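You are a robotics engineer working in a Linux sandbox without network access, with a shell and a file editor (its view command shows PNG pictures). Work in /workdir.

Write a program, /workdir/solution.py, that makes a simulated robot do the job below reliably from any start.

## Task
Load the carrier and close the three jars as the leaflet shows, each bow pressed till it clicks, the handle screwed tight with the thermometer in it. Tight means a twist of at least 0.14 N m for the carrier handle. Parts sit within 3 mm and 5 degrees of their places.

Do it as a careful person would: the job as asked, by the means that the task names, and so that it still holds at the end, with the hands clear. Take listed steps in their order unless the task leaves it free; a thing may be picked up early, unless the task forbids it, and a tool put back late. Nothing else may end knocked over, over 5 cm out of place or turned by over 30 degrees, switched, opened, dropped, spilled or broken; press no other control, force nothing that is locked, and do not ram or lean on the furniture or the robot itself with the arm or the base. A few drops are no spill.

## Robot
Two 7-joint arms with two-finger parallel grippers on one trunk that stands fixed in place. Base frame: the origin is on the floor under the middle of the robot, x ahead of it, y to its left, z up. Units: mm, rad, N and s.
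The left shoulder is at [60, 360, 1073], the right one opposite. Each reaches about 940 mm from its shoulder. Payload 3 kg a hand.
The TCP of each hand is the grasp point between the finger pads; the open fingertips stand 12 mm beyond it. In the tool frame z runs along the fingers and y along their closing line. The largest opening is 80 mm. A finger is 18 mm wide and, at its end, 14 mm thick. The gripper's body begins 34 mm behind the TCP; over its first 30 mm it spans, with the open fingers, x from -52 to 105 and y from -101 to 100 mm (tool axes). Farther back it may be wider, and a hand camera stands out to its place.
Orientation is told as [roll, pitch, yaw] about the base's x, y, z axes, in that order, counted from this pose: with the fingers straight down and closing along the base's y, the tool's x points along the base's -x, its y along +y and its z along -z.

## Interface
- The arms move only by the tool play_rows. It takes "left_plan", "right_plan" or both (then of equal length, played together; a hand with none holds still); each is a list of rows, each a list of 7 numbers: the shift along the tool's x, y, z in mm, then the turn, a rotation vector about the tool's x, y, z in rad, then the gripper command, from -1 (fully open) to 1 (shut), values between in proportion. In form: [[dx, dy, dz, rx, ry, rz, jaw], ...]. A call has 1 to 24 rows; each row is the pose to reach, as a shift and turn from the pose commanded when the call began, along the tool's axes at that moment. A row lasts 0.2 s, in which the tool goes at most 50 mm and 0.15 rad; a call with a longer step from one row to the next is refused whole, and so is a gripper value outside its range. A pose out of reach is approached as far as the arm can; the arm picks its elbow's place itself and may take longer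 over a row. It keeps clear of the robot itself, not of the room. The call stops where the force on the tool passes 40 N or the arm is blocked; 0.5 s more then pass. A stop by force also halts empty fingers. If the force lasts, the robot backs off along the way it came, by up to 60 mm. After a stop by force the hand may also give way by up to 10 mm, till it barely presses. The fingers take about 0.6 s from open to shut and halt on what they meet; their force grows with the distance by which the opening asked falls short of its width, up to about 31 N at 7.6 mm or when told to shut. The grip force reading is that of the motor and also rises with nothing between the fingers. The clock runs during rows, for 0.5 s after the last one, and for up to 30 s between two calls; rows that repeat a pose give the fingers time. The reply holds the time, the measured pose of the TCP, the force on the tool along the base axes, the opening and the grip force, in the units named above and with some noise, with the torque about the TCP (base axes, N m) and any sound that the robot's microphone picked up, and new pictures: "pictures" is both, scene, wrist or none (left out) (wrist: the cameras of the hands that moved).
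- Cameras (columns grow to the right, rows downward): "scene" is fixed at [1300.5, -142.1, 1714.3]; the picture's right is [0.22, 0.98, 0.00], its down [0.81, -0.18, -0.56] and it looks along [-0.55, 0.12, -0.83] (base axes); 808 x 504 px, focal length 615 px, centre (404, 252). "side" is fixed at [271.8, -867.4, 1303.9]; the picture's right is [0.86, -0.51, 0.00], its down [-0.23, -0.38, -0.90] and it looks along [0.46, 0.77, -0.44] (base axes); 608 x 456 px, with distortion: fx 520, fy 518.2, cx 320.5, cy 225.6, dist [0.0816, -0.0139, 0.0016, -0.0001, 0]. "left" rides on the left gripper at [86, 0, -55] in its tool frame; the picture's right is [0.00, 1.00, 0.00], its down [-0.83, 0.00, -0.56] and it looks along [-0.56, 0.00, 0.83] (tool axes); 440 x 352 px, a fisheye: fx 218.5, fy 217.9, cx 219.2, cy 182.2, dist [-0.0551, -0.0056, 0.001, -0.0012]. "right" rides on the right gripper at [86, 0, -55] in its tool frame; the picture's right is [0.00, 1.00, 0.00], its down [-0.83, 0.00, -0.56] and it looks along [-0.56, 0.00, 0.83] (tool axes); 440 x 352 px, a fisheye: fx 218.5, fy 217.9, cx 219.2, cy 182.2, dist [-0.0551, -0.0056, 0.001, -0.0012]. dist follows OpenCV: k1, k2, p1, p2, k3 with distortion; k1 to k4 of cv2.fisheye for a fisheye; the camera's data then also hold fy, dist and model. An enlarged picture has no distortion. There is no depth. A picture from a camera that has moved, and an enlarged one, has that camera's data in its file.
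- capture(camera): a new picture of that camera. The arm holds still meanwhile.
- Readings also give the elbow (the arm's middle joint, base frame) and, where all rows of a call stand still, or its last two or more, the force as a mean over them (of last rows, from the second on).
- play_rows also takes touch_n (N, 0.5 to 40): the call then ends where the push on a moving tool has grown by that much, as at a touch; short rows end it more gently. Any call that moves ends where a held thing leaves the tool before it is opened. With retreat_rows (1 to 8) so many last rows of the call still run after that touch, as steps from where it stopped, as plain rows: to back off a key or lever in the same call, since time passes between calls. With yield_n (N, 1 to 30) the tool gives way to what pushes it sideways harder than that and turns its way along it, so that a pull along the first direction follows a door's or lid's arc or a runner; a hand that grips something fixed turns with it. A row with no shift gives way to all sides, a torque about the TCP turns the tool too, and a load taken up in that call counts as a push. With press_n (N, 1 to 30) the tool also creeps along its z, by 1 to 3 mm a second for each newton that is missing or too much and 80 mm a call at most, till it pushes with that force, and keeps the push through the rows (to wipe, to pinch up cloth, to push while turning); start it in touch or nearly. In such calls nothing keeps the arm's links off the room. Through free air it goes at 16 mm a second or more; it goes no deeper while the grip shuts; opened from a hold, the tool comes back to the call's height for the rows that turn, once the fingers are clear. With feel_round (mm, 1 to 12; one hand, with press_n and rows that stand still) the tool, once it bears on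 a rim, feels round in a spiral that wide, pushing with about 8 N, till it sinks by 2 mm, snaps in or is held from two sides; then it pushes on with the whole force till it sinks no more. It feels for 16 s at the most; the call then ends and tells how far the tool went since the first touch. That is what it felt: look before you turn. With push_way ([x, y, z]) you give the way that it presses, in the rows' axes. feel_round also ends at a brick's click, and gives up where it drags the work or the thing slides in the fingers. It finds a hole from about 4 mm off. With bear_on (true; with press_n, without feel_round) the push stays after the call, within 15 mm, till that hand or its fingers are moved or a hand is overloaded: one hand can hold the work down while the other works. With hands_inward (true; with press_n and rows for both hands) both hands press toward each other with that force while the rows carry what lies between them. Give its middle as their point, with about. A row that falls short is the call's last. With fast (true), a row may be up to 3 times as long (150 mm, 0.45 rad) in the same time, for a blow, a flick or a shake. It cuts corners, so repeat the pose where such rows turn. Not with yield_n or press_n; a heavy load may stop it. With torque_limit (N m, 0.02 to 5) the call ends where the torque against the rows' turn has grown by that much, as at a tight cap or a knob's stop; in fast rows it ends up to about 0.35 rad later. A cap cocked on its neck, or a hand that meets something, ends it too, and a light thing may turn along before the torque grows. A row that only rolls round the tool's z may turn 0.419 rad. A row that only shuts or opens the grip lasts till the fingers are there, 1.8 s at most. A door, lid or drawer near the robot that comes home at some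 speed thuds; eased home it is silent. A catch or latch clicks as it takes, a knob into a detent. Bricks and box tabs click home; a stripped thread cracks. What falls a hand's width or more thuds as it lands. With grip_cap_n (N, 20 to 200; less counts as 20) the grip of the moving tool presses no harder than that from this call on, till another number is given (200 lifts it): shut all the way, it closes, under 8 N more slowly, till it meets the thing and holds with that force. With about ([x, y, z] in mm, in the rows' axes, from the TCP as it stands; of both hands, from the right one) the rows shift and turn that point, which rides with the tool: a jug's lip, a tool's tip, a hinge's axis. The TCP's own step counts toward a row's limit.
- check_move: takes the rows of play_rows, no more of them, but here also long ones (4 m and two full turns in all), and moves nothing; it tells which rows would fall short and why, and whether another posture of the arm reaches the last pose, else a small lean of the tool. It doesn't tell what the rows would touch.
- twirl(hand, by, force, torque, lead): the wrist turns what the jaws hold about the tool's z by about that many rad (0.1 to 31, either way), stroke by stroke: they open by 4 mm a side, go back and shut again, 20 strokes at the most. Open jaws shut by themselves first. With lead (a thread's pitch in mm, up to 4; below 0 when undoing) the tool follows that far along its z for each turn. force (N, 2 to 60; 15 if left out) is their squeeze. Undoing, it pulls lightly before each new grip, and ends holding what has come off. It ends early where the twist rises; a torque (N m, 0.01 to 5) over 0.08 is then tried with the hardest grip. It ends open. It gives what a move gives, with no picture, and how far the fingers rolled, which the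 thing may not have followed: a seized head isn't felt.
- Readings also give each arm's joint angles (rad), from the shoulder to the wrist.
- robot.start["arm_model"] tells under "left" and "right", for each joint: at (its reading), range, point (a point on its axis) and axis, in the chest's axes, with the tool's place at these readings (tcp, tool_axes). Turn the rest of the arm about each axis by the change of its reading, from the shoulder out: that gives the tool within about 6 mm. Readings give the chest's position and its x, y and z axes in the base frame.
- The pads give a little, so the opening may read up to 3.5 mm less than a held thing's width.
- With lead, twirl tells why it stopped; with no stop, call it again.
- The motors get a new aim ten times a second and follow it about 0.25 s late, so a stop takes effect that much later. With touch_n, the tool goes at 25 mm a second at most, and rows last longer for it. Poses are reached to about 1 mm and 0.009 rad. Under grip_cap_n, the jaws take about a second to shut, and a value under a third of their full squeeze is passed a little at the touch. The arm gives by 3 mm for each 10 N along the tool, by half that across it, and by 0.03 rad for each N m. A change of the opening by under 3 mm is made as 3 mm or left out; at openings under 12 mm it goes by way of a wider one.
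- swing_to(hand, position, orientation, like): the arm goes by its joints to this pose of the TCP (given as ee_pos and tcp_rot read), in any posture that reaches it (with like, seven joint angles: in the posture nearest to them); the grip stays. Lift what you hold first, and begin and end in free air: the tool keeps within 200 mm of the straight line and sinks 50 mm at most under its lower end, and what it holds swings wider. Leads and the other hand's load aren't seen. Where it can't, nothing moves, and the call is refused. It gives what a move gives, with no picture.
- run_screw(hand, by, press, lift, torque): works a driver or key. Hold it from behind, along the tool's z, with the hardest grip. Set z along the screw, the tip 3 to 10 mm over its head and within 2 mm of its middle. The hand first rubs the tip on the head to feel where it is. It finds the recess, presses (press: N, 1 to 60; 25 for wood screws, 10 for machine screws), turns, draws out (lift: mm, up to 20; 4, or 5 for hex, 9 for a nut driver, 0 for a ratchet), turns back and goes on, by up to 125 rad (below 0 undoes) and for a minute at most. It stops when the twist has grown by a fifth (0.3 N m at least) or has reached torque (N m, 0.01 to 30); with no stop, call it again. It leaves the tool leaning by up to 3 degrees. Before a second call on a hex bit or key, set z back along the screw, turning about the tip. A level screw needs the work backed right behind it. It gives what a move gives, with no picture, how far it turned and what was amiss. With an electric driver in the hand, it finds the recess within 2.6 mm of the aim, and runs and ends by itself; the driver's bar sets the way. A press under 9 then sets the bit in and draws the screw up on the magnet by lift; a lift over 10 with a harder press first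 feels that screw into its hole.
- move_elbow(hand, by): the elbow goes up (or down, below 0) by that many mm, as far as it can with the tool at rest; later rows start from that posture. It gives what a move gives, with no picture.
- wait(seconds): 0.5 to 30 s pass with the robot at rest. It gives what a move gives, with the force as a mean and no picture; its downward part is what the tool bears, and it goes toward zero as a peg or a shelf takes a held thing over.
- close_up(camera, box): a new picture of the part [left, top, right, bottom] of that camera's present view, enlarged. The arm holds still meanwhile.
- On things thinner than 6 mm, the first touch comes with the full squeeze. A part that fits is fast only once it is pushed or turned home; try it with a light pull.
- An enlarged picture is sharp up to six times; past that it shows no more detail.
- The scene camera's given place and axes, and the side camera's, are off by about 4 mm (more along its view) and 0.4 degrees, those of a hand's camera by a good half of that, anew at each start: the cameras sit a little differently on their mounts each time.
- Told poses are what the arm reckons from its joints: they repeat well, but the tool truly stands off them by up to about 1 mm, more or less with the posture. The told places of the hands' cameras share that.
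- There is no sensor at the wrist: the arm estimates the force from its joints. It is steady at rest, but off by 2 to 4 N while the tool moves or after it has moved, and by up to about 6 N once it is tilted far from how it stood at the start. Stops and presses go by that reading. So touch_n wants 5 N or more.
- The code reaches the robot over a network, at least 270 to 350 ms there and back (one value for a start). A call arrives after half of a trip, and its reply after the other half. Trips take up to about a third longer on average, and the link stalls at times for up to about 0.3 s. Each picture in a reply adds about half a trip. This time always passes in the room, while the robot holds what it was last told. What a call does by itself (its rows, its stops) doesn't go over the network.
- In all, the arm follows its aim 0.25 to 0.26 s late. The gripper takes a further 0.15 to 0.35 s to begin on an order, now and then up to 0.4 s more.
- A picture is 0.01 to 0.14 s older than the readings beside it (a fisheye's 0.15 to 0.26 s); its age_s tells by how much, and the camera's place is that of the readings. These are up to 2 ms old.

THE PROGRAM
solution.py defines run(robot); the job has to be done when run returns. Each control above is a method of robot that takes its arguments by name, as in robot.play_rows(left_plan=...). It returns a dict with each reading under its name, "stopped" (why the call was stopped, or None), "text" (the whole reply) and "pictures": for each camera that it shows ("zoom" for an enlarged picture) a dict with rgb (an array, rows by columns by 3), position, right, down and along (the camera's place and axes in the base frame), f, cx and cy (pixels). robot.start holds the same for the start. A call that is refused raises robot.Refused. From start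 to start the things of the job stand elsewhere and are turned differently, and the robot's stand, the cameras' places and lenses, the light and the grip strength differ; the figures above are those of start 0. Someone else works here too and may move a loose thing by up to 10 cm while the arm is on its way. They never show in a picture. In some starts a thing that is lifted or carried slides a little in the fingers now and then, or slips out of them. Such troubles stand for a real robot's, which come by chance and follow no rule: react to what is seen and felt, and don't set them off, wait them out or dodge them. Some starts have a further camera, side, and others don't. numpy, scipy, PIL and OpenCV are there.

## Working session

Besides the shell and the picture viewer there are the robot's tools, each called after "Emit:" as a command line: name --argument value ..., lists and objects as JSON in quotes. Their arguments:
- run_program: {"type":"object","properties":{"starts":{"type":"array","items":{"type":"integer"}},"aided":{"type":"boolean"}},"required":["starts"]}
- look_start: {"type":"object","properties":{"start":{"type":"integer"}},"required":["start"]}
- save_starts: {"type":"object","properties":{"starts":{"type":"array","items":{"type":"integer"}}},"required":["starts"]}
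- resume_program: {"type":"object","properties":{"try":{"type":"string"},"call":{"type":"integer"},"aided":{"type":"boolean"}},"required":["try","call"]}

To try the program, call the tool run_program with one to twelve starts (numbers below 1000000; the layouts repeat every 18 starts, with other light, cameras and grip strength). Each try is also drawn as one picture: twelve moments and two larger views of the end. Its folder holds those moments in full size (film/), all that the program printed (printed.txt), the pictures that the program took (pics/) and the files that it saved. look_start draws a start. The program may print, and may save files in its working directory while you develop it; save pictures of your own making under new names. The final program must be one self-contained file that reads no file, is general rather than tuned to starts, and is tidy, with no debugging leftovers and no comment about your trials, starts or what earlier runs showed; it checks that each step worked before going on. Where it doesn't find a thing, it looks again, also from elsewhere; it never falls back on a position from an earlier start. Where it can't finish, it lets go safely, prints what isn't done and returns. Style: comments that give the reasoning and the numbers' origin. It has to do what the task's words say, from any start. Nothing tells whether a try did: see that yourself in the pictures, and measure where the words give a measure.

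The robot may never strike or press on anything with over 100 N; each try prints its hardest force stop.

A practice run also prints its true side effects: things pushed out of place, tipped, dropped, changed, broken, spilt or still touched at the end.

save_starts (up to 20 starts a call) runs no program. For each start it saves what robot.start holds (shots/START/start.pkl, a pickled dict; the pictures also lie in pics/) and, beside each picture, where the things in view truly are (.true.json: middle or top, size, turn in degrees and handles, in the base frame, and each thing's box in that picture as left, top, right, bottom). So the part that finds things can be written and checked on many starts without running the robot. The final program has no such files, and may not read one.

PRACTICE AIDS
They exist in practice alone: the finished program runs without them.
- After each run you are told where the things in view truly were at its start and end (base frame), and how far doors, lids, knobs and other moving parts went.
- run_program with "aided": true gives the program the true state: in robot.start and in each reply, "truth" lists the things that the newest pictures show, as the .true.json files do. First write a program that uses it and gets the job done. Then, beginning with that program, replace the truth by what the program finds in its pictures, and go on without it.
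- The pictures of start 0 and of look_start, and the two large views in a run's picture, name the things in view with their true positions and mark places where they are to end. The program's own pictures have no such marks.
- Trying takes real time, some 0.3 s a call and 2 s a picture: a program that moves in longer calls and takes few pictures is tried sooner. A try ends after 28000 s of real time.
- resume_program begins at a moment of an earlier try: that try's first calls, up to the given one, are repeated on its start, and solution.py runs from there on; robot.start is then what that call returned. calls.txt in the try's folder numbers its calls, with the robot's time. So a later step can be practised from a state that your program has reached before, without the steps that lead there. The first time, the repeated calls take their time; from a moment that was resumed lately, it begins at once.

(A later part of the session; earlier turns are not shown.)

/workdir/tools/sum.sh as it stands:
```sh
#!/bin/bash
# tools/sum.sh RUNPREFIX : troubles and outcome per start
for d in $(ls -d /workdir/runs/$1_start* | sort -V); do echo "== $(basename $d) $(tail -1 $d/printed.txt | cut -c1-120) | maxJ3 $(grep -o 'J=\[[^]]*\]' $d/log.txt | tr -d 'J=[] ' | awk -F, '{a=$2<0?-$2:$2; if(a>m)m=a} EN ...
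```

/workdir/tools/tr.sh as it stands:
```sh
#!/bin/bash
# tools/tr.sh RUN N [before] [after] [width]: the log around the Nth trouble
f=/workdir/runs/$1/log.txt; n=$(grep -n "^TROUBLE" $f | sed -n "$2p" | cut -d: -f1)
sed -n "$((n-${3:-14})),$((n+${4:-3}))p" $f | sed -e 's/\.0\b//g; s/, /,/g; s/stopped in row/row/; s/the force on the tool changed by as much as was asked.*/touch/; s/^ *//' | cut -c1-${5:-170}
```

View /workdir/start0/pics/000_scene.png

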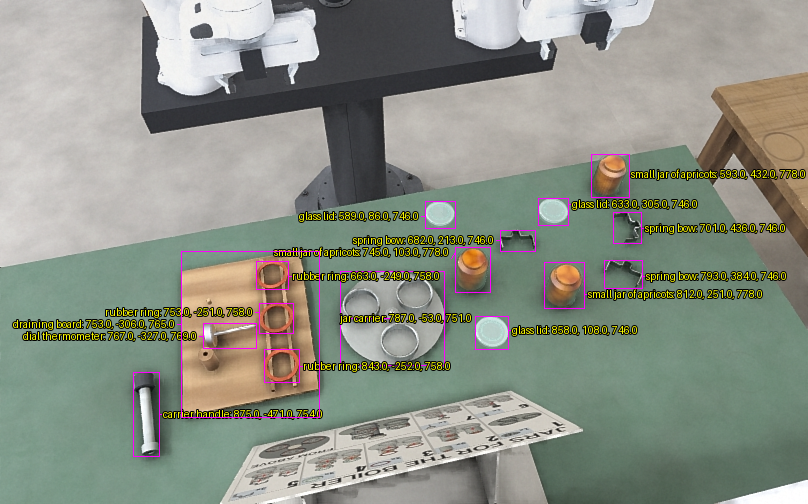

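```bash
cd /workdir && tools/sum.sh 025 12; tools/tr.sh 025_start12 1 30 30 200
```

```text
== 025_start1 done | maxJ3 1.3
in pick after c40: the lid isn't between the fingers
== 025_start3 done | maxJ3 1.5
== 025_start6 done | maxJ3 1.4
== 025_start7 done | maxJ3 1.3
in pick after c347: the left hand met something over the bow
== 025_start8 not done: handle, thermometer | maxJ3 1.3
in hand_over after c253: the bow slipped from the left hand
in hand_over after c311: the bow slipped from the left hand
in make_room after c397: there is no way to take the handle
in make_room after c399: there is no way to take the handle
in make_room after c401: there is no way to take the handle
in make_room after c403: there is no way to take the handle
in make_room after c405: there is no way to take the handle
in make_room after c407: there is no way to take the handle
in make_room after c409: there is no way to take the handle
in make_room after c411: there is no way to take the handle
== 025_start9 done | maxJ3 1.4
== 025_start10 done | maxJ3 1.5
in hand_over after c366: swing_to was refused: it found no way there; nothing moved
== 025_start11 done | maxJ3 1.4
in hand_over after c302: the bow slipped from the left hand
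in hand_over after c438: the bow slipped from the left hand
== 025_start12 not done: ring, ring, lid, lid, lid, bow, bow, bow, handle, thermometer | maxJ3 0.7
in pick after c67: the jar isn't between the fingers
in check after c192: the ring doesn't sit right
in make_room after c217: there is no way to take the ring
in make_room after c222: there is no way to take the ring
in make_room after c227: there is no way to take the ring
in make_room after c232: there is no way to take the ring
in make_room after c237: there is no way to take the ring
in make_room after c242: there is no way to take the ring
in make_room after c247: there is no way to take the ring
== 025_start14 not done: bow, bow, handle, thermometer | maxJ3 1.5
in put_on after c309: the bow slipped from the right hand
in make_room after c322: there is no way to take the bow
in make_room after c328: there is no way to take the bow
in make_room after c333: there is no way to take the bow
in make_room after c338: there is no way to take the bow
in make_room after c342: there is no way to take the bow
in make_room after c347: there is no way to take the bow
in make_room after c352: there is no way to take the bow
== 025_start15 done | maxJ3 1.4
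in pick after c355: the left hand met something over the bow
in pick after c362: the left hand met something over the bow
in pick after c368: the left hand met something over the bow
in pick after c375: the left hand met something over the bow
in pick after c381: the left hand met something over the bow
in pick after c388: the left hand met something over the bow
== 025_start16 not done: handle, thermometer | maxJ3 2.1
in pick after c361: the left hand met something over the bow
in screw after c474: the handle slipped from the left hand
c43 t=135 l 13  p=[780.3,319.9,847.4] r=[0,0,165] F=[-0.3,0.5,-2.1] Tz=-0.09 w=57.8 J=[0.9,0.5,-3.1]  
c44 t=138 l 4 {'touch_n': 8} p=[780.9,320,809.9] r=[0,0,165] F=[0.4,0.1,-1] Tz=0.09 w=57.8 J=[1,0.5,-3.1]  
c45 t=140 l 6 {'touch_n': 6} p=[780.5,320,797.9] r=[0,0,165] F=[0.5,-0.2,-1.2] Tz=-0.01 w=57.8 J=[1,0.5,-3.1]  
c46 t=141 l 1  p=[780.6,320.1,798.1] r=[0,0,165] F=[0.4,-0.3,0.6] Tz=-0.07 w=75.8 J=[1,0.5,-3.1]  
c47 t=142 l 2  p=[780.4,319.8,840.8] r=[0,0,165] F=[-0.5,1,-0.8] Tz=-0.1 w=75.8 J=[0.9,0.5,-3.1]  
fetch_carrier carrier@[774,-47,752]
pick carrier@[774,-47,752] 
c48 t=146 l 15  p=[620.7,539.9,1000.4] r=[0,0,-90] F=[-0.2,0.7,-0.7] Tz=0.01 w=75.8 J=[0.2,0.3,-1.8]  
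c49 t=150 r 13  p=[687.1,-48.9,864.6] r=[0,0,91] F=[-0.4,-1.7,-0.4] Tz=0 w=80 J=[0.8,0.5,-0.9]  
c50 t=151 r 1  p=[687.6,-48.8,864.8] r=[0,0,91] F=[1.2,-0.3,-0.4] Tz=-0.14 w=19.8 J=[0.8,0.5,-0.9]  
v017 carrier loose=[4,4,0.5,0,0,4] m=0.93/490 at=[773.2,-48.9,752.2] d=[-1.1,-1.8,0.2] rot=[-0,-0,-0.2] 0.2s
c52 t=153 r 1  p=[686.5,-50.1,840.7] r=[0,0,91] F=[-1.6,0.4,0] Tz=0.03 w=19.8 J=[0.8,0.4,-0.9]  
c53 t=156 r 7 {'touch_n': 8} p=[686.1,-50.5,777.3] r=[0,-0,91] F=[1.2,-1.1,1] Tz=-0.08 w=19.8 J=[0.9,0.4,-0.9]  
c54 t=158 r 4 {'touch_n': 8} p=[685.9,-51.1,765.2] r=[0,-0,91] F=[-0.1,1.3,0.7] Tz=-0.03 w=19.8 J=[0.9,0.4,-0.9]  
v018 carrier loose=[2,2,0.5,0,0,2] m=0.80/364 at=[772.9,-48.4,752.1] d=[-0.3,0.5,-0] rot=[-0,0,0.1] 0.1s
c56 t=160 r 1  p=[686.1,-51.1,765.7] r=[-0,-0,91] F=[0,-0.4,2] Tz=-0.1 w=4.2 J=[0.9,0.4,-0.9]  
GOT carrier@[773,-49,752] right role=2 spot=[0,87,16] lean=0 w=4.2 in tool [-0.6,0,9.1]
c57 t=165 r 20 {'touch_n': 15} p=[603.8,-2.8,766] r=[-0,-0,91] F=[2.3,-1.3,1.5] Tz=-0.11 w=4.2 J=[0.8,0.4,-0.7]  
c58 t=166 r 1  p=[603.1,-2.4,764.9] r=[-0,-0,91] F=[0.1,2.9,0.4] Tz=-0.18 w=20.2 J=[0.8,0.4,-0.7]  
c59 t=170 r 12  p=[662.5,-17.7,870.4] r=[0,-0,29] F=[0.7,-0.8,-0.4] Tz=-0.05 w=20.2 J=[0.7,0.3,0.1]  
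v019 carrier loose=[3,3,0.7,0,0,2] m=0.95/480 at=[689,-0,751.8] d=[-1.8,0.8,-0.2] rot=[-0,0,1] 0.2s
lane [[774,-47,740],[690,0,740]]
pick jar@[752,149,779],jar@[913,197,779],jar@[780,320,778]
c61 t=174 r 14  p=[620.8,-540.6,1000.1] r=[0,-0,90] F=[0,1.7,-0.5] Tz=-0.13 w=20.2 J=[0.2,0.2,-1.8]  
c62 t=177 l 8  p=[780.5,320.6,897.5] r=[-0,0,-90] F=[0.4,1.1,0.4] Tz=-0.02 w=75.8 J=[0.8,0.4,-1.4]  
v020 jar loose=[4,4,0.5,0,0,0] m=0.87/269 at=[780.2,321.4,778.4] d=[0,1.4,-0.1] rot=[-0,-0,-0] 0.1s
c64 t=179 l 4  p=[780.4,320.8,840.1] r=[0,-0,-90] F=[-0.2,0.6,0.1] Tz=0 w=75.8 J=[0.8,0.3,-1.3]  
c65 t=181 l 4 {'touch_n': 8} p=[780.3,321.3,809.6] r=[0,-0,-90] F=[0.1,0.2,0.9] Tz=-0.03 w=75.8 J=[0.9,0.3,-1.3]  
c66 t=183 l 4 {'touch_n': 8} p=[780.9,321.3,797.5] r=[0,-0,-90] F=[-0.7,1.2,0.9] Tz=0.04 w=75.8 J=[0.9,0.3,-1.3]  
v021 jar loose=[2,2,0.5,0,0,0] m=0.01/198 at=[780.3,321.3,778.4] d=[0.1,-0.1,0] rot=[0,0,0] 0.1s
TROUBLE in pick after c67: the jar isn't between the fingers
recover 
c68 t=185 l 2  p=[780.1,321.5,840.4] r=[0,-0,-90] F=[0.6,0.9,-1.5] Tz=-0.06 w=75.8 J=[0.8,0.3,-1.4]  
pick jar@[752,149,779],jar@[913,197,779],jar@[780,321,778]
c69 t=187 l 5  p=[780.4,320.9,897.3] r=[-0,0,-60] F=[0.8,0.6,-0.8] Tz=0.01 w=75.8 J=[0.7,0.3,-0.9]  
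v022 jar loose=[4,4,0.5,0,0,0] m=0.01/269 at=[780.2,321.4,778.5] d=[-0,-0,-0] rot=[-0,-0,0] 0.1s
v022 jar loose=[4,4,4,6,6,0] m=0.09/288 at=[778.7,334.7,775.2] d=[-1.5,13.3,-3.2] rot=[-10.1,-1.7,0] 0.7s
v022 jar loose=[4,4,0.5,0,0,0] m=0.01/274 at=[778.8,341,778.5] d=[0.1,6.3,-0] rot=[-0,0,0] 0.1s
lose jar@[780,321,778]
c71 t=193 l 20  p=[735.6,321.1,995.4] r=[-0,19,-156] F=[0.6,1.1,-0.2] Tz=-0.07 w=75.8 J=[0.4,0.5,-2.3]  
c72 t=195 l 4  p=[724.2,321.1,995.6] r=[-0,24,180] F=[1.9,-0.1,0.4] Tz=-0.05 w=75.8 J=[0.3,0.6,-2.8]  
find_parts  jar
things carrier@[689,-0,752] leaflet@[1029,-91,860] board@[759,-345,765] ring@[663,-301,759] ring@[842,-280,759] ring@[752,-291,759] jar@[752,149,779] jar@[913,197,779] handle@[840,-356,763] lid@[618,1
pick jar@[752,149,779],jar@[913,197,779],jar@[778,396,778]
c74 t=197 l 6  p=[778.6,396.2,897.1] r=[0,0,-165] F=[0.4,0.1,-1.1] Tz=0.09 w=75.8 J=[0.8,0.5,-2.7]  
v024 jar loose=[4,4,0.5,0,0,0] m=0.88/269 at=[778.3,396.9,778.6] d=[-0.1,0.5,0.2] rot=[-0,0,-0] 0.1s
c76 t=200 l 4  p=[778.4,396.8,840.5] r=[0,0,-165] F=[-0.3,-0.2,0.8] Tz=-0.03 w=75.8 J=[0.9,0.4,-2.7]  
c77 t=202 l 4 {'touch_n': 8} p=[778.1,397.6,810.1] r=[0,0,-165] F=[0.1,0.3,-0.1] Tz=-0.03 w=75.8 J=[0.9,0.4,-2.7]  
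c78 t=204 l 4 {'touch_n': 8} p=[777.9,397.4,797.8] r=[0,0,-165] F=[0.7,0.5,1.7] Tz=0.07 w=75.8 J=[0.9,0.4,-2.7]  
v025 jar loose=[2,2,0.5,0,0,0] m=0.78/200 at=[777.9,397,778.3] d=[-0.3,0.1,-0.3] rot=[-0,0,0] 0.1s
c80 t=206 l 1  p=[777.9,396.9,797.6] r=[-0,-0,-165] F=[0.2,0.6,1.1] Tz=0.05 w=58.3 J=[0.9,0.4,-2.7]  
GOT jar@[778,397,778] left role=0 spot=[0,0,50] lean=0 w=58.3 in tool [0.1,0,7.3]
put_on left jar
c81 t=211 l 20  p=[650.6,45.6,882.7] r=[-0,-0,-97] F=[-0.1,1.4,-2.9] Tz=0 w=58.3 J=[0.6,0.4,-1]  
c82 t=213 l 5  p=[633.2,-2.3,846.7] r=[-0,0,-88] F=[-0.4,0.7,-2.2] Tz=-0.02 w=58.3 J=[0.7,0.3,-0.8]  
v026 carrier loose=[3,3,0.7,0,0,2] m=0.92/384 at=[689.7,1.8,752.1] d=[0.6,1.8,0.2] rot=[0,-0,0.1] 0.2s
sight_held left jar@[633,-2,827]
v027 jar loose=[2,1,2,1.5,2.5,0] m=0.67/198 at=[633.5,-1.3,827.4] d=[0.3,0.9,-0.1] rot=[-0.2,-0.5,-0] 0.2s
v027 jar loose=[5,2.5,5,3.8,6.3,0] m=0.68/198 at=[633.5,-1.2,827.4] d=[0.3,1,-0.1] rot=[-0.2,-0.5,-0] 0.5s
c85 t=216 l 1  p=[634.2,-0.9,846.6] r=[-0,0,-88] F=[-0.4,0.5,-2.7] Tz=-0.01 w=58.3 J=[0.7,0.3,-0.8]  
c86 t=217 l 3 {'touch_n': 8} p=[633.1,-1.5,825.7] r=[-1,0,-88] F=[-0.3,0.8,-1.2] Tz=-0.01 w=58.3 J=[0.7,0.3,-0.8]  
```

```bash
cd /workdir && cat tools/fit.py tools/feas.py; ls runs/025_start12 | head -30; nproc; free -g
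```

```text
exec(open('/workdir/tools/vis.py').read())
import pickle
SH={s.name:s for s in (CARRIER,JAR,RING,LID,BOW,HANDLE,THERMOMETER,BOARD,LEAFLET)}
def recs(n):
    out=[]
    with open(n+'.pkl','rb') as f:
        while True:
            try: r=pickle.load(f)
            except EOFError: break
            r['guess']=Pose(*r['guess']); r['fit']=Pose(*r['fit']); r['shape']=SH[r['shape']]
            sc=[]
            for p,kind,q,half in r['screens']:
                s=(Box if kind=='Box' else Cylinder).__new__(Box if kind=='Box' else Cylinder); s.pose=Pose(*q); s.half=half; sc.append((Pose(*p),s))
            r['screens']=sc; out.append(r)
    return out
def show(names,cols=3,S=1.0,raw=False,key='fit'):
    ims=[]
    for n in names:
        k=0
        if ':' in n: n,k=n.split(':'); k=int(k)
        n='/workdir/runs/'+n; v=load(n)
        if raw: ims.append(draw(v,[],S))
        if os.path.exists(n+'.pkl'): r=recs(n)[k]; ims.append(draw(v,[(r['shape'],r[key])],S,r['screens']))
        elif not raw: ims.append(draw(v,[],S))
    h=max(i.shape[0] for i in ims); w=max(i.shape[1] for i in ims)
    sheet([np.pad(i,((0,h-i.shape[0]),(0,w-i.shape[1]),(0,0))) for i in ims],cols)
if __name__=='__main__' and len(sys.argv)>1: show(sys.argv[2:],int(sys.argv[1]),float(os.environ.get('S',1)),bool(os.environ.get('RAW')))
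exec(open('/workdir/tools/vis.py').read())
sys.path.insert(0,'/workdir/tools'); import lay,time
class Fake: pass
def mk(s):
    r=Fake(); r.start=pickle.load(open(f'/workdir/shots/{s}/start.pkl','rb')); J=Job(r)
    for t in lay.things(s):
        sh,g=truth_pose(t)
        if sh in (HANDLE,THERMOMETER):
            z=g.R[:,2]; x=unit(np.cross(UP,z)); g=Pose(g.p,np.column_stack([x,np.cross(z,x),z]))
        if sh: th=Thing(sh,g.raised(.5)); J.world.things.append(th)
    J.world.top=cv2.convexHull(np.float32([[520,-750],[1090,-750],[1090,750],[520,750]])); return J
if __name__=='__main__':
  for s in range(18):
    J=mk(s); out=[]; t0=time.time()
    for sh in (CARRIER,JAR,RING,LID,BOW,HANDLE,THERMOMETER):
        while J.world.all(sh):
            c,th=min([(J.choose(th),th) for th in J.world.all(sh)],key=lambda c:c[0][0] if c[0] else 1e9)
            out.append(th.shape.name[0].upper()+('--' if not c else c[1].name[0]+'pgM'[c[2].role]+('%.0f'%(lean_of(c[3])/DEG) if lean_of(c[3])>.03 else '')))
            if not c:
                A=J.arms[int(th.middle[1]<0)]; o=[(A.stretch(t),A.twist(t)/DEG,A.room(t,g.opening,2,[th]),lean_of(t)/DEG) for sp in sh.spins for g in GRASPS[sh] if lean_of(t:=th.pose@sp@g.pose)<45*DEG]
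                o=np.array(o); print('   ',sh.name,th.middle,th.pose.R[:,2],'best stretch',o[o[:,2]>-2.5][:,0].min(initial=9999),'best room',o[(o[:,0]<713)&(abs(o[:,1])<150)][:,2].max(initial=-999))
            if sh is CARRIER: break
            J.world.things.remove(th)
    print(s,*out,'%.1f'%(time.time()-t0))
calls.txt
film
film.png
log.txt
pics
printed.txt
s0033.pkl
s0041.pkl
s0047.pkl
s0060.pkl
s0067.pkl
s0068.pkl
s0073.pkl
s0080.pkl
s0093.pkl
s0100.pkl
s0111.pkl
s0118.pkl
s0124.pkl
s0131.pkl
s0144.pkl
s0152.pkl
s0167.pkl
s0175.pkl
s0192.pkl
s0212.pkl
s0217.pkl
s0222.pkl
s0227.pkl
s0232.pkl
2
               total        used        free      shared  buff/cache   available
Mem:               3           0           3           0           0           3
Swap:              0           0           0
```

```bash
cd /workdir && tools/tr.sh 025_start12 2 72 14 190; cat tools/vis.py
```

```text
v041 jar loose=[5,2.5,5,3.8,6.2,0] m=0.69/191 at=[716.2,51,827.3] d=[-0.5,0.1,-0.1] rot=[-0.4,0.1,-0] 0.5s
c135 t=295 l 1  p=[716.5,50.2,846.3] r=[0,0,-73] F=[-0.8,0.7,-1.9] Tz=-0.08 w=58.4 J=[0.8,0.3,-0.7]  
c136 t=297 l 3 {'touch_n': 8} p=[715.8,49.6,824.9] r=[0,0,-73] F=[-0.5,-0.5,-1.2] Tz=0.11 w=58.4 J=[0.9,0.3,-0.7]  
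c137 t=298 l 1  p=[715.8,49.7,821] r=[0,0,-73] F=[-0.1,-0.1,-1.5] Tz=0.05 w=58.4 J=[0.9,0.3,-0.7]  
c138 t=299 l 1  p=[715.9,49.8,821.1] r=[0,0,-73] F=[-0.1,0,-1.6] Tz=0.01 w=58.4 J=[0.9,0.3,-0.7]  
c139 t=300 l 1  p=[716.4,50.6,821.4] r=[0,0,-73] F=[-0.3,0,-1.7] Tz=0.07 w=58.4 J=[0.9,0.3,-0.7]  
insert left  
c140 t=304 l 13 {'touch_n': 6} p=[716.6,50,802.3] r=[0,1,-73] F=[-0.1,0.7,-1.3] Tz=0.1 w=58.4 J=[0.9,0.2,-0.7] STOP row 13 (left hand): touch
c141 t=305 l 1  p=[716,50.5,802.5] r=[0,0,-73] F=[0.1,0.8,0.7] Tz=-0.01 w=76.5 J=[0.9,0.2,-0.7]  
check left jar@[716,51,783] 
c142 t=307 l 4  p=[716.4,51.3,861.6] r=[0,1,-73] F=[0.9,0.4,-1.2] Tz=-0.07 w=76.5 J=[0.8,0.3,-0.7]  
v042 jar loose=[1.5,1.5,1,1,1,0] m=0.81/263 at=[716.1,51,783.4] d=[0.4,0.2,-0] rot=[0.2,0,0] 0.1s
v043 carrier loose=[3,3,0.7,0,0,2] m=0.98/259 at=[689.5,1.4,752.1] d=[0.1,0,0.2] rot=[0,0,-0.1] 0.2s
pick ring@[663,-301,759],ring@[842,-280,759],ring@[752,-291,759]
c145 t=312 l 13  p=[620.8,540.7,998.4] r=[-0,-1,-90] F=[0.5,0.3,-0.6] Tz=-0.02 w=76.5 J=[0.2,0.2,-1.9]  
c146 t=314 r 7  p=[636.9,-301.7,868.7] r=[0,0,90] F=[0.9,0,0.8] Tz=-0.1 w=20.2 J=[0.4,0.3,-1.3]  
v044 ring loose=[4,4,0.5,0,0,0] m=0.96/223 at=[662.7,-302.5,759] d=[0.1,-1.1,-0.1] rot=[-0,-0,-0] 0.1s
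c148 t=316 r 1  p=[637.6,-303,840.1] r=[0,0,90] F=[3.1,-1.3,0.9] Tz=-0.08 w=20.2 J=[0.5,0.3,-1.3]  
c149 t=319 r 6 {'touch_n': 8} p=[637,-302.7,781.2] r=[0,0,90] F=[-0.6,0.1,0] Tz=0.01 w=20.2 J=[0.6,0.2,-1.3]  
c150 t=320 r 4 {'touch_n': 8} p=[636.9,-302,769.1] r=[0,0,90] F=[-2,-2,1] Tz=-0.05 w=20.2 J=[0.6,0.2,-1.3]  
v045 ring loose=[2,2,0.5,0,0,0] m=0.95/186 at=[662.7,-301.8,759.2] d=[-0.1,0.7,0.2] rot=[-0,-0,0] 0.1s
c152 t=322 r 1  p=[637,-302.1,769.4] r=[0,0,90] F=[-1,-2.4,0.4] Tz=-0.11 w=5.9 J=[0.6,0.2,-1.3]  
GOT ring@[663,-302,759] right role=0 spot=[0,26,1.5] lean=0 w=5.9 in tool [-0.3,0,10.2]
put_on right ring
c153 t=327 r 17  p=[607.9,-2,852.9] r=[0,-0,92] F=[-1.5,-0.1,-0.4] Tz=-0.06 w=5.9 J=[0.6,0.4,-0.8]  
v046 carrier loose=[3,3,0.7,0,0,2] m=0.95/249 at=[689.1,-0.1,752.3] d=[-0.5,-1.5,0.3] rot=[-0,-0,-0.1] 0.2s
sight_held right ring@[634,-1,843]
v047 ring loose=[2,1,2,1.5,2.5,0] m=0.89/169 at=[631.9,0.6,842.7] d=[-1.9,1.4,0] rot=[0.1,-0.3,-0] 0.4s
c156 t=329 r 1  p=[609,-3.6,853.1] r=[0,0,92] F=[-1.1,0,-0.3] Tz=0.03 w=5.9 J=[0.6,0.4,-0.8]  
c157 t=331 r 2 {'touch_n': 8} p=[608.9,-3.9,841.3] r=[0,0,92] F=[-2.1,0.4,0.1] Tz=0.06 w=5.9 J=[0.7,0.4,-0.8]  
c158 t=332 r 1  p=[609.6,-4.4,837.6] r=[0,0,92] F=[-1.6,-0.1,0.6] Tz=0.04 w=5.9 J=[0.7,0.4,-0.8]  
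c159 t=333 r 1  p=[609.5,-4.6,837.5] r=[0,0,92] F=[-1.6,0,0.7] Tz=0.04 w=5.9 J=[0.7,0.4,-0.8]  
c160 t=334 r 1  p=[609.5,-4.6,837.5] r=[0,0,92] F=[-1.6,0,0.8] Tz=0.04 w=5.9 J=[0.7,0.4,-0.8]  
c161 t=335 r 1  p=[609.5,-4.6,837.5] r=[0,0,92] F=[-1.7,-0.2,0.8] Tz=0.04 w=5.9 J=[0.7,0.4,-0.8]  
c162 t=336 r 1  p=[608.5,-3.7,835.2] r=[0,0,92] F=[0.9,1.3,-0.1] Tz=0.11 w=5.9 J=[0.7,0.3,-0.8]  
c163 t=337 r 1  p=[609.3,-4.1,834.9] r=[0,0,92] F=[0.6,2.1,1.2] Tz=0 w=5.9 J=[0.7,0.3,-0.8]  
c164 t=338 r 1  p=[609.1,-3.8,834.7] r=[0,0,92] F=[-0.3,2.3,2.7] Tz=-0.11 w=11.9 J=[0.7,0.3,-0.8]  
check right ring@[633,-2,825] 
c165 t=340 r 4  p=[608.6,-4.2,894.2] r=[0,0,92] F=[-0.5,-0.9,-0.9] Tz=0.05 w=11.9 J=[0.6,0.4,-0.9]  
v048 ring loose=[1.5,1.5,1,1,1,0] m=0.97/94 at=[633.6,-1.9,814.1] d=[0.5,-0.1,-0.2] rot=[-0.2,0.1,0] 0.1s
v049 carrier loose=[3,3,0.7,0,0,2] m=0.97/281 at=[689,-0.3,752.3] d=[-0,-0.2,-0] rot=[-0,-0,-0] 0.2s
pick ring@[842,-280,759],ring@[752,-291,759]
c168 t=345 r 8  p=[725.1,-290.1,869.9] r=[-0,-0,90] F=[-0.6,1.2,1.8] Tz=-0.15 w=11.9 J=[0.6,0.3,-1.3]  
c169 t=347 r 1  p=[725.6,-291.9,869.7] r=[-0,-0,90] F=[-1.4,0.9,-0.3] Tz=-0.02 w=19.9 J=[0.6,0.3,-1.3]  
v050 ring loose=[4,4,0.5,0,0,0] m=0.95/223 at=[752.3,-291.4,759.1] d=[0.2,-0.1,0] rot=[-0,-0,-0] 0.1s
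c171 t=348 r 1  p=[725.4,-292.1,841.4] r=[-0,-0,90] F=[1.1,0.5,-0.2] Tz=0.02 w=19.9 J=[0.7,0.3,-1.3]  
c172 t=352 r 6 {'touch_n': 8} p=[726.1,-291.6,781.6] r=[-0,-0,90] F=[0.4,0.1,-0.5] Tz=0.1 w=19.9 J=[0.8,0.2,-1.3]  
c173 t=353 r 4 {'touch_n': 8} p=[726.1,-292.1,769] r=[-0,-0,90] F=[-0.1,0.4,0.4] Tz=0.01 w=19.9 J=[0.8,0.2,-1.3]  
v051 ring loose=[2,2,0.5,0,0,0] m=0.94/186 at=[752.1,-291.1,758.8] d=[-0.2,0.3,-0.3] rot=[-0,-0,-0] 0.1s
c175 t=355 r 1  p=[726,-292.1,769.1] r=[-0,-0,90] F=[-0.1,0.6,0.3] Tz=0.01 w=6 J=[0.8,0.2,-1.3]  
GOT ring@[752,-291,759] right role=0 spot=[0,26,1.5] lean=0 w=6 in tool [-1,-0,10.3]
put_on right ring
c176 t=359 r 15  p=[692.8,-43.9,853.3] r=[0,0,77] F=[0.5,1.3,-1.5] Tz=0.02 w=6 J=[0.8,0.3,-0.7]  
v052 carrier loose=[3,3,0.7,0,0,2] m=0.88/224 at=[689.1,-0.1,752.2] d=[0.1,0.2,-0] rot=[-0,-0,-0] 0.2s
sight_held right ring@[718,-49,843]
v053 ring loose=[2,1,2,1.5,2.5,0] m=0.84/164 at=[717,-47.7,843.3] d=[-1.3,1.2,0.4] rot=[0.4,-0.3,-0] 0.3s
c179 t=362 r 1  p=[693.6,-43.9,853.4] r=[0,-0,77] F=[0.5,1,-0.5] Tz=0 w=5.9 J=[0.8,0.3,-0.7]  
c180 t=363 r 2 {'touch_n': 8} p=[694.9,-44.4,841.2] r=[0,0,77] F=[-0.4,1.6,0.7] Tz=-0.02 w=5.9 J=[0.8,0.3,-0.7]  
c181 t=364 r 1  p=[695,-44.3,837.3] r=[0,0,77] F=[0,0.5,1.6] Tz=-0.04 w=5.9 J=[0.8,0.3,-0.7]  
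c182 t=365 r 1  p=[695,-44.3,837.5] r=[0,0,77] F=[0,0.5,1.4] Tz=-0.03 w=5.9 J=[0.8,0.3,-0.7]  
c183 t=366 r 1  p=[693.9,-43.8,837.6] r=[0,0,76] F=[2.1,0.8,0.8] Tz=0.06 w=5.9 J=[0.8,0.3,-0.7]  
c184 t=367 r 1  p=[693.9,-43.9,837.6] r=[0,0,76] F=[2.2,0.5,0.6] Tz=0.05 w=5.9 J=[0.8,0.3,-0.7]  
c185 t=368 r 1  p=[693.9,-43.7,833.9] r=[0,0,77] F=[1.2,2.1,1] Tz=0.07 w=5.9 J=[0.8,0.3,-0.7]  
c186 t=369 r 1  p=[694,-43.7,834.2] r=[0,0,77] F=[1.4,2.1,1] Tz=0.06 w=5.9 J=[0.8,0.3,-0.7]  
c187 t=370 r 1  p=[693.9,-43.7,834.1] r=[0,0,77] F=[1.3,2.1,1] Tz=0.06 w=5.9 J=[0.8,0.3,-0.7]  
c188 t=371 r 1  p=[694.7,-44,835.2] r=[0,0,77] F=[1.4,3,0.1] Tz=-0.03 w=5.9 J=[0.8,0.3,-0.7]  
c189 t=373 r 1  p=[694.4,-43.7,834.9] r=[0,0,76] F=[1.6,2,-0.4] Tz=-0.03 w=11.9 J=[0.8,0.3,-0.7]  
check right ring@[719,-48,825] 
c190 t=374 r 4  p=[694.1,-43.8,894.7] r=[0,0,76] F=[-0.9,-0.1,-1] Tz=0.05 w=11.9 J=[0.7,0.3,-0.7]  
v054 ring loose=[1.5,1.5,1,1,1,0] m=0.65/109 at=[718.1,-48.3,814.3] d=[-0.4,-0.5,0] rot=[0.2,-0.1,0] 0.1s
v054 ring loose=[4,4,4,6,6,0] m=0.92/154 at=[718.1,-48.4,817.5] d=[-0.4,-0.6,3.2] rot=[6.1,-4.7,-0] 0.9s
v055 carrier loose=[3,3,0.7,0,0,2] m=0.96/255 at=[689.2,0.1,751.8] d=[0.1,0.3,-0.4] rot=[-0,-0,0] 0.2s
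TROUBLE in check after c192: the ring doesn't sit right
recover 
visit ring@[718,-48,817]
c193 t=379 r 7  p=[688.6,-63.1,935.8] r=[0,0,25] F=[0.6,-0.4,-1.4] Tz=0.04 w=11.9 J=[0.6,0.1,0.1]  
v056 ring loose=[4,4,0.5,0,0,0] m=0.54/103 at=[718.9,-48.2,813.8] d=[0.8,0.2,0.1] rot=[0,0,-0] 0.1s
v056 ring loose=[4,4,4,6,6,0] m=0.94/167 at=[718.6,-48.4,817.9] d=[0.4,-0,0.5] rot=[0.2,0.1,0] 1.0s
v056 ring loose=[4,4,0.5,0,0,0] m=0.54/104 at=[718.9,-48.2,813.9] d=[0.3,0.2,0.1] rot=[0,0,0] 0.1s
v057 carrier loose=[3,3,0.7,0,0,2] m=0.95/300 at=[689.2,-0.1,751.8] d=[0,-0.2,0] rot=[-0,0,-0.1] 0.2s
pick ring@[719,-48,818]
visit ring@[719,-48,818]
c196 t=384 r 1  p=[689.3,-62.3,936.1] r=[0,0,25] F=[-1.2,0.4,-2.1] Tz=-0.11 w=11.9 J=[0.6,0.1,0.1]  
v058 ring loose=[4,4,0.5,0,0,0] m=0.53/105 at=[718.9,-48.5,813.9] d=[0.4,-0.1,0.1] rot=[0,0,0] 0.1s
v058 ring loose=[4,4,4,6,6,0] m=0.94/167 at=[718.6,-48.6,818] d=[0,-0.2,0.1] rot=[0,-0.1,-0] 0.9s
v058 ring loose=[4,4,0.5,0,0,0] m=0.53/105 at=[718.9,-48.4,813.9] d=[0.4,0.2,0.1] rot=[0,0,-0] 0.1s
make_room ring@[719,-49,818]
import sys,json,glob,os
_src=''.join(open(f).read() for f in sorted(glob.glob('/workdir/src/p[1-8]_*.py')))
exec(compile(_src,'src','exec'))
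def load(n,fix=None):
    k=json.load(open(n+'.json')); k['rgb']=cv2.imread(n+'.png')[:,:,::-1].copy()
    R=np.stack([k['right'],k['down'],k['along']],1); U,_,V=np.linalg.svd(R)
    cam=Pose(k['position'],U@V)
    if fix is not None: cam=cam@fix
    v=View(k,cam); v.k=k; v.name=n; return v
def draw(v,items,S=2,screens=()):
    im=cv2.resize(v.k['rgb'][:,:,::-1],None,fx=S,fy=S,interpolation=cv2.INTER_CUBIC).copy()
    for sh,pose in items:
        P,T=outline(v,sh,pose,screens)
        for p in (v.project(P)+.5)*S-.5:
            if abs(p).max()<5000: cv2.circle(im,(int(p[0]*8),int(p[1]*8)),7,(255,0,0),-1,cv2.LINE_AA,3)
    return im
def sheet(ims,cols,out='/tmp/m.png'):
    while len(ims)%cols: ims=ims+[ims[0]*0]
    cv2.imwrite(out,np.vstack([np.hstack(ims[i:i+cols]) for i in range(0,len(ims),cols)]))
def rz(deg): return turn(UP*deg*DEG)
np.set_printoptions(precision=2,suppress=True,linewidth=170)
def grid(*ticks): return np.stack(np.meshgrid(*ticks,indexing='ij'),-1).reshape(-1,len(ticks))
def find3(v,sh,g,loose,r=6,dz=5,step=1.,screens=()):
    G=grid(np.arange(-r,r+.1,step),np.arange(-r,r+.1,step),np.arange(-dz,dz+.1,step))+g.p
    sc=rough_scores(v,sh,g.R,G,step*.7,screens); return refine(v,sh,g,loose,Pose(G[sc.argmax()],g.R),step*1.2,screens)
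def resp(v,P,T,cap=12):
    uv=v.project(P); n=v.normals(P,T); ok=v.inside(uv)
    g=cv2.remap(v.gradient,uv[None].astype(np.float32),None,cv2.INTER_LINEAR)[0]
    a=g[:,0]*(n[:,0]**2-n[:,1]**2)+g[:,1]*2*n[:,0]*n[:,1]
    e=np.sign(a)*np.sqrt(np.abs(a))/v.grain
    return np.sign(e)*np.log1p(np.abs(e)/3)*ok
def peaks(S,axes,n=12,size=5):
    from scipy.ndimage import maximum_filter
    idx=np.argwhere(S==maximum_filter(S,size)); idx=idx[np.argsort(-S[tuple(idx.T)])][:n]
    return [(*[round(float(a[i]),2) for a,i in zip(axes,k)],round(float(S[tuple(k)]),2)) for k in idx]
def hough(fits,rs,zs,n=12):
    S=np.zeros((len(rs),len(zs))); a=np.linspace(0,2*np.pi,60,endpoint=False); U=np.stack([np.cos(a),np.sin(a),0*a],1); Tn=np.stack([-U[:,1],U[:,0],0*a],1)
    for v,pose in fits:
        for i,r in enumerate(rs):
            P=(r*U[None]+zs[:,None,None]*UP).reshape(-1,3); T=np.tile(Tn,(len(zs),1))
            S[i]+=resp(v,pose(P),T@pose.R.T).reshape(len(zs),-1).mean(1)/len(fits)
    return S,peaks(S,(rs,zs),n)
def cross_m(v): return np.array([[0,-v[2],v[1]],[v[2],0,-v[0]],[-v[1],v[0],0]])
def calib(obs,zs=.5):
    A=[];b=[]
    def add(row,val,s): A.append(np.atleast_2d(row)/s); b.append(np.atleast_1d(val)/s)
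    for cam,pose in obs:
        v=cam.local(pose.p)
        add(np.hstack([-cam.R,cam.R@cross_m(v),np.eye(3)]),pose.p,.4)
        add(np.hstack([np.zeros((2,3)),-cam.R[:2],np.zeros((2,3))]),shortest_turn(UP,pose.R[:,2])[:2],.2*DEG)
    add(np.eye(9)[:3],np.zeros(3),3); add(np.eye(9)[3:6],np.zeros(3),.25*DEG); add(np.eye(9)[8],740,zs)
    A=np.vstack(A);b=np.concatenate(b); x=np.linalg.lstsq(A,b,rcond=None)[0]
    return Pose(x[:3],turn(x[3:6])),x[6:],(A@x-b)[:5*len(obs)].reshape(-1,5)*[.4,.4,.4,.2,.2]
def fixes(d,verbose=False):
    C=[t for t in json.load(open(d+'/all.json')) if t['name']=='jar carrier'][0]; out={}
    for h in ('left','right'):
        obs=[]
        for f in sorted(glob.glob(d+f'/car_{h[0]}*.png')):
            v=load(f[:-4]); g=Pose([*C['centre'][:2],740],rz(C['yaw']))
            F=find3(v,CARRIER,g,[10,10,10,2,2,3],7,7); obs.append((v.camera,F.pose))
            if verbose>1: print('   %.2f'%F.match,F.pose.p-g.p,turn_of(F.pose.R@g.R.T)/DEG)
        fx,P,res=calib(obs); out[h]=fx
        if verbose:
            f2,P2,res2=calib(obs,50); f3,P3,_=calib(obs[0:3:2])
            print(d[-6:],h,fx.p,turn_of(fx.R)/DEG,'P',P-g.p,'rms',np.sqrt((res**2).mean(0)),'| free z',P2-g.p,'| two views',f3.p-fx.p)
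    return out
def profile(v,pose,r,z0,z1,k=12):
    e=pose.local(v.eye); side=level(heading(e)+np.pi/2)
    rr,zz=np.meshgrid(np.arange(-r,r,1/k),np.arange(z1,z0,-1/k))
    uv=v.project(pose(rr[...,None]*side+zz[...,None]*UP)).astype(np.float32)
    im=cv2.remap(v.k['rgb'][:,:,::-1].copy(),uv,None,cv2.INTER_CUBIC)
    for a in range(-int(r)//5*5,int(r),5):
        for b in range(int(z0)//5*5,int(z1)+1,5): cv2.circle(im,(int((a+r)*k),int((z1-b)*k)),2 if a%10==0 and b%10==0 else 1,(255,0,0) if a else (0,0,255),-1)
    for b in range(int(z0)//10*10,int(z1)+1,10): cv2.putText(im,str(b),(2,int((z1-b)*k)+4),0,.45,(0,255,255))
    return im
def ortho(v,pose,hx,hy,k=3,g=10):
    xx,yy=np.meshgrid(np.arange(-hx,hx,1/k),np.arange(hy,-hy,-1/k))
    uv=v.project(pose(np.stack([xx,yy,0*xx],-1))).astype(np.float32)
    im=cv2.remap(v.k['rgb'][:,:,::-1].copy(),uv,None,cv2.INTER_CUBIC)
    for a in range(-int(hx)//g*g,int(hx),g):
        for b in range(-int(hy)//g*g,int(hy),g): cv2.circle(im,(int((a+hx)*k),int((hy-b)*k)),2 if a%(5*g)==0 and b%(5*g)==0 else 1,(255,0,0) if a or b else (0,0,255),-1)
    return im
import pickle
def FXload(): return {s:{h:Pose(*f) for h,f in d.items()} for s,d in pickle.load(open('/tmp/fx.pkl','rb')).items()}
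def truth_pose(t):
    n=t['name'].split()[-1]; c=np.array(t['centre'],float); c0=np.array([c[0],c[1],t['foot_top_z'][0]])
    d=level((t['yaw']-90)*DEG)*np.sin(t['tilt']*DEG)+UP*np.cos(t['tilt']*DEG)
    if n=='bow':
        if t['tilt']<45: return BOW,Pose(c+4.7*UP,rz(t['yaw']))
        return BOW,Pose(c+4.7*d,np.column_stack([np.cross(UP,d),UP,d]))
    if n in('handle','thermometer'):
        return {'handle':HANDLE,'thermometer':THERMOMETER}[n],Pose(c-d*t['size'][2]/2,turn(shortest_turn(UP,d)))
    sh={'carrier':CARRIER,'apricots':JAR,'ring':RING,'lid':LID,'board':BOARD}.get(n)
    return sh,Pose(c0,rz(t['yaw']))
```

```bash
cd /workdir && RAW=1 python3 tools/fit.py 4 025_start12/v054:1 025_start12/v056:1 025_start12/v053 025_start12/v048 && python3 -c "
import cv2;print(cv2.imread('/tmp/m.png').shape)"
```

```text
(880, 1760, 3)
```

View /tmp/m.png

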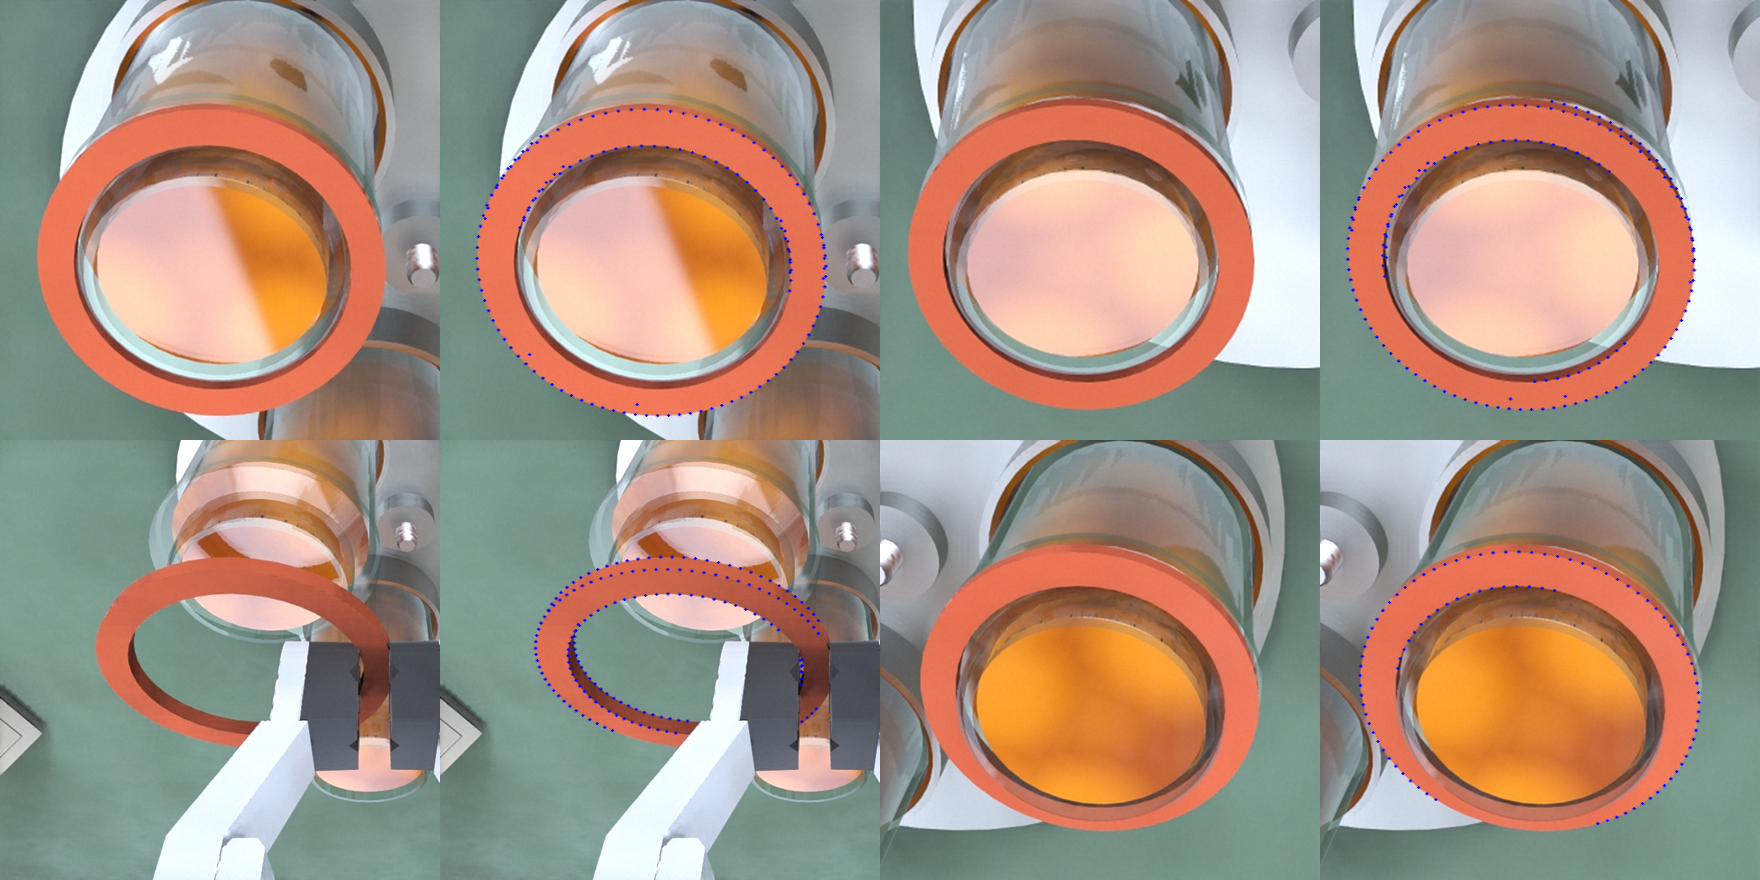

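```bash
cd /workdir && tools/tr.sh 025_start14 1 22 2 230; echo; tools/tr.sh 025_start8 1 8 0 230; echo; tools/tr.sh 025_start8 2 6 0 230; echo; tools/tr.sh 025_start11 1 6 0 230; echo; tools/tr.sh 025_start11 2 6 0 230; grep -l move_elbow dev/* runs/*/calls.txt 2>/dev/null | head
```

```text
v079 bow loose=[2,0.5,2,0,2,0] m=0.91/288 at=[584.6,390.6,746.3] d=[0,0.6,0.2] rot=[0,-0,-0] 0.1s
c293 t=549 l 1  p=[585.4,384.4,754.2] r=[-0,0,99] F=[-0.7,-0.9,0.9] Tz=0.13 w=62.7 J=[0.6,0.1,1.8]  
GOT bow@[584,391,746] left role=1 spot=[0,0,-11] lean=0 w=62.7 in tool [-0.1,-0,7.9]
hand_over left
c294 t=554 l 20  p=[591.4,259.4,882.4] r=[-0,-20,17] F=[-1.2,-1.1,-0.2] Tz=0.04 w=62.7 J=[0.2,0.2,1.1]  
c295 t=558 l 18  p=[599.7,100.3,889.6] r=[0,-45,-90] F=[-0.8,0.5,-1.3] Tz=0.39 w=62.7 J=[1.3,1.3,-0.9]  
c296 t=563 r 15  p=[599.7,33.6,945.2] r=[0,-45,90] F=[-0.9,0.3,0.8] Tz=0.13 w=32.3 J=[0.4,0.4,-1.9]  
sight_held right bow@[599,90,888]
v080 bow loose=[2,3,3,2.5,1.5,1.5] m=0.89/227 at=[599.6,92.1,887.3] d=[0.2,1.7,-0.7] rot=[0.4,0.5,1] 3.2s
c298 t=568 r 1  p=[600.7,59.2,918.8] r=[1,-45,90] F=[-1,-0.4,2] Tz=0.2 w=32.3 J=[0.5,0.4,-1.9]  
c299 t=569 r 1  p=[600.7,59.1,918.9] r=[1,-45,90] F=[-0.9,-0.3,1.9] Tz=0.21 w=32.3 J=[0.5,0.4,-1.9]  
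c300 t=570 r 1  p=[599.9,60.4,918.8] r=[1,-45,90] F=[-0.6,-0.5,1.9] Tz=0.11 w=32.3 J=[0.5,0.4,-1.9]  
c301 t=571 r 1  p=[599.9,60.2,919.6] r=[0,-45,90] F=[-0.6,-1,2] Tz=0.12 w=32.3 J=[0.5,0.5,-1.9]  
c302 t=573 r 7 {'touch_n': 8} p=[600.2,77.8,901.5] r=[0,-45,90] F=[-1.7,-1.3,2.2] Tz=0.11 w=32.3 J=[0.6,0.5,-1.9]  
c303 t=575 r 1  p=[599.7,77.8,901.4] r=[0,-45,90] F=[-4,-1,2.2] Tz=0.15 w=15.1 J=[0.6,0.5,-1.9]  
c304 t=576 l 1  p=[599.8,100.5,889.1] r=[0,-45,-90] F=[-1.5,-0.1,-0.4] Tz=0.49 w=79.7 J=[1.3,1.3,-0.9]  
c305 t=578 l 2  p=[598.9,142.3,932.1] r=[0,-45,-90] F=[-1.5,-0.6,-2] Tz=0.43 w=79.7 J=[1.3,1.4,-0.9]  
c306 t=582 l 11  p=[620.8,538.7,1000.8] r=[0,0,-90] F=[-0.9,-0.3,0.6] Tz=0.03 w=79.7 J=[0.9,1.5,-1.3]  
c307 t=583 l swing_to {'hand': 'left','position': [620,540,1000],'like': [0,0.3,0,1.9,0,1,-0.8],'orientation': [0,0,-1.5707963267948963]} p=[651.8,494.2,965.7] r=[-3,-3,-97] F=[-0.6,-2,-0.1] Tz=0.08 w=79.7 J=[0.8,1.3,-1.4] STOP st
put_on right bow
c308 t=587 r 13  p=[583.3,-126.7,888.9] r=[-0,-1,97] F=[0.3,-1.9,0.6] Tz=0.11 w=0 J=[0.3,-0,-1.3]  
c309 t=588 r 1  p=[583.3,-126.7,888.8] r=[-0,-1,97] F=[0.3,-1.8,0.5] Tz=0.1 w=32 J=[0.3,-0,-1.3]  
TROUBLE in put_on after c309: the bow slipped from the right hand
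recover 
c310 t=589 l 1  p=[649.6,498.6,999.2] r=[-3,-3,-97] F=[-2.3,-1.2,-1.1] Tz=0.13 w=79.7 J=[0.8,1.4,-1.4]  

c248 t=472 l 8 {'touch_n': 8} p=[605.3,405.6,766.7] r=[0,0,-13] F=[-2.6,-2,2.5] Tz=-0.07 w=78.5 J=[0.6,-0.1,-0.4]  
c249 t=474 l 4 {'touch_n': 8} p=[605.4,405.5,754.3] r=[0,0,-13] F=[-1.9,-1,3.4] Tz=0.17 w=78.5 J=[0.6,-0.1,-0.4]  
v075 bow loose=[2,0.5,2,0,2,0] m=0.90/288 at=[612.3,403.6,746.1] d=[0.6,-0.6,0] rot=[0,-0,-0.1] 0.1s
c251 t=476 l 1  p=[605.4,405.4,754.5] r=[0,0,-13] F=[-1.9,-1.1,3.5] Tz=0.18 w=62.6 J=[0.6,-0.1,-0.4]  
GOT bow@[612,404,746] left role=1 spot=[0,0,-11] lean=0 w=62.6 in tool [-0.9,-0,8.4]
hand_over left
c252 t=479 l 20  p=[605.1,405.5,878.3] r=[0,-0,-12] F=[-1.8,-0.9,0.8] Tz=-0.07 w=0 J=[0.3,-0.1,-0.3] STOP row 6 (left hand): the held thing left the tool; the commanded pose is now the measured one heard: thud
c253 t=480 l 1  p=[605.2,405.4,877.8] r=[0,0,-13] F=[-1.6,-0.6,0.9] Tz=-0.12 w=78.1 J=[0.3,-0.1,-0.3]  
TROUBLE in hand_over after c253: the bow slipped from the left hand

v085 bow loose=[2,0.5,2,0,2,0] m=0.94/289 at=[825.8,385.3,746] d=[-0,-0.7,-0] rot=[0,-0,0] 0.1s
c309 t=590 l 1  p=[827,393.4,754.3] r=[0,0,-103] F=[-0.4,-1.4,1.9] Tz=-0.02 w=63 J=[1.2,0.2,-1.7]  
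GOT bow@[825,385,746] left role=1 spot=[0,0,-11] lean=0 w=63 in tool [-1.9,0,8.3]
hand_over left
c310 t=591 l 18  p=[826.2,393.5,842.1] r=[0,0,-103] F=[-0.3,-0.6,1.6] Tz=0.02 w=9.7 J=[1,0.2,-1.7] STOP row 4 (left hand): the held thing left the tool; the commanded pose is now the measured one 
c311 t=593 l 1  p=[826.1,393.6,842.3] r=[0,0,-103] F=[-0.4,-0.6,1.5] Tz=0.03 w=78.5 J=[1,0.2,-1.7]  
TROUBLE in hand_over after c311: the bow slipped from the left hand

c299 t=580 l 1  p=[604.2,419.9,753.9] r=[0,0,64] F=[0.1,1.6,-2] Tz=0.29 w=62.8 J=[0.6,-0.2,0.8]  
GOT bow@[607,426,746] left role=1 spot=[0,0,-11] lean=0 w=62.8 in tool [-0.9,-0,8]
hand_over left
c300 t=585 l 20  p=[663.9,306,877.4] r=[0,-24,-15] F=[-0.1,1.1,-2] Tz=0.03 w=62.8 J=[0.4,0.2,-0.2]  
c301 t=589 l 13  p=[719.1,199.6,877.9] r=[0,-45,-90] F=[-1.4,2.2,-3] Tz=0.28 w=46.9 J=[1.1,1.1,-1.5] STOP row 13 (left hand): the held thing left the tool; the commanded pose is now the measured one heard: thud
c302 t=591 l 1  p=[719.7,199.9,878.3] r=[1,-45,-90] F=[-1.4,3.1,-2.9] Tz=0.29 w=78 J=[1.1,1.1,-1.5]  
TROUBLE in hand_over after c302: the bow slipped from the left hand

v102 bow loose=[2,0.5,2,0,2,0] m=0.92/289 at=[599.8,222,746] d=[-0.5,-0.2,0.2] rot=[0,-0,0] 0.1s
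c436 t=839 l 1  p=[604.4,227.3,753.6] r=[0,0,-130] F=[-0.4,2,-1] Tz=0.13 w=62.8 J=[0.7,0.4,-1.6]  
GOT bow@[600,222,746] left role=1 spot=[0,0,-11] lean=0 w=62.8 in tool [-0.8,-0,7.6]
hand_over left
c437 t=840 l 18  p=[604.2,227.7,876.8] r=[0,-0,-130] F=[1.1,-0.2,-2.7] Tz=0.11 w=25.3 J=[0.4,0.6,-1.8] STOP row 6 (left hand): the held thing left the tool; the commanded pose is now the measured one 
c438 t=842 l 1  p=[604.1,227.8,877] r=[0,-0,-130] F=[0.4,0.1,-2.4] Tz=0.01 w=77.7 J=[0.4,0.6,-1.8]  
TROUBLE in hand_over after c438: the bow slipped from the left hand
runs/020_start1/calls.txt
```

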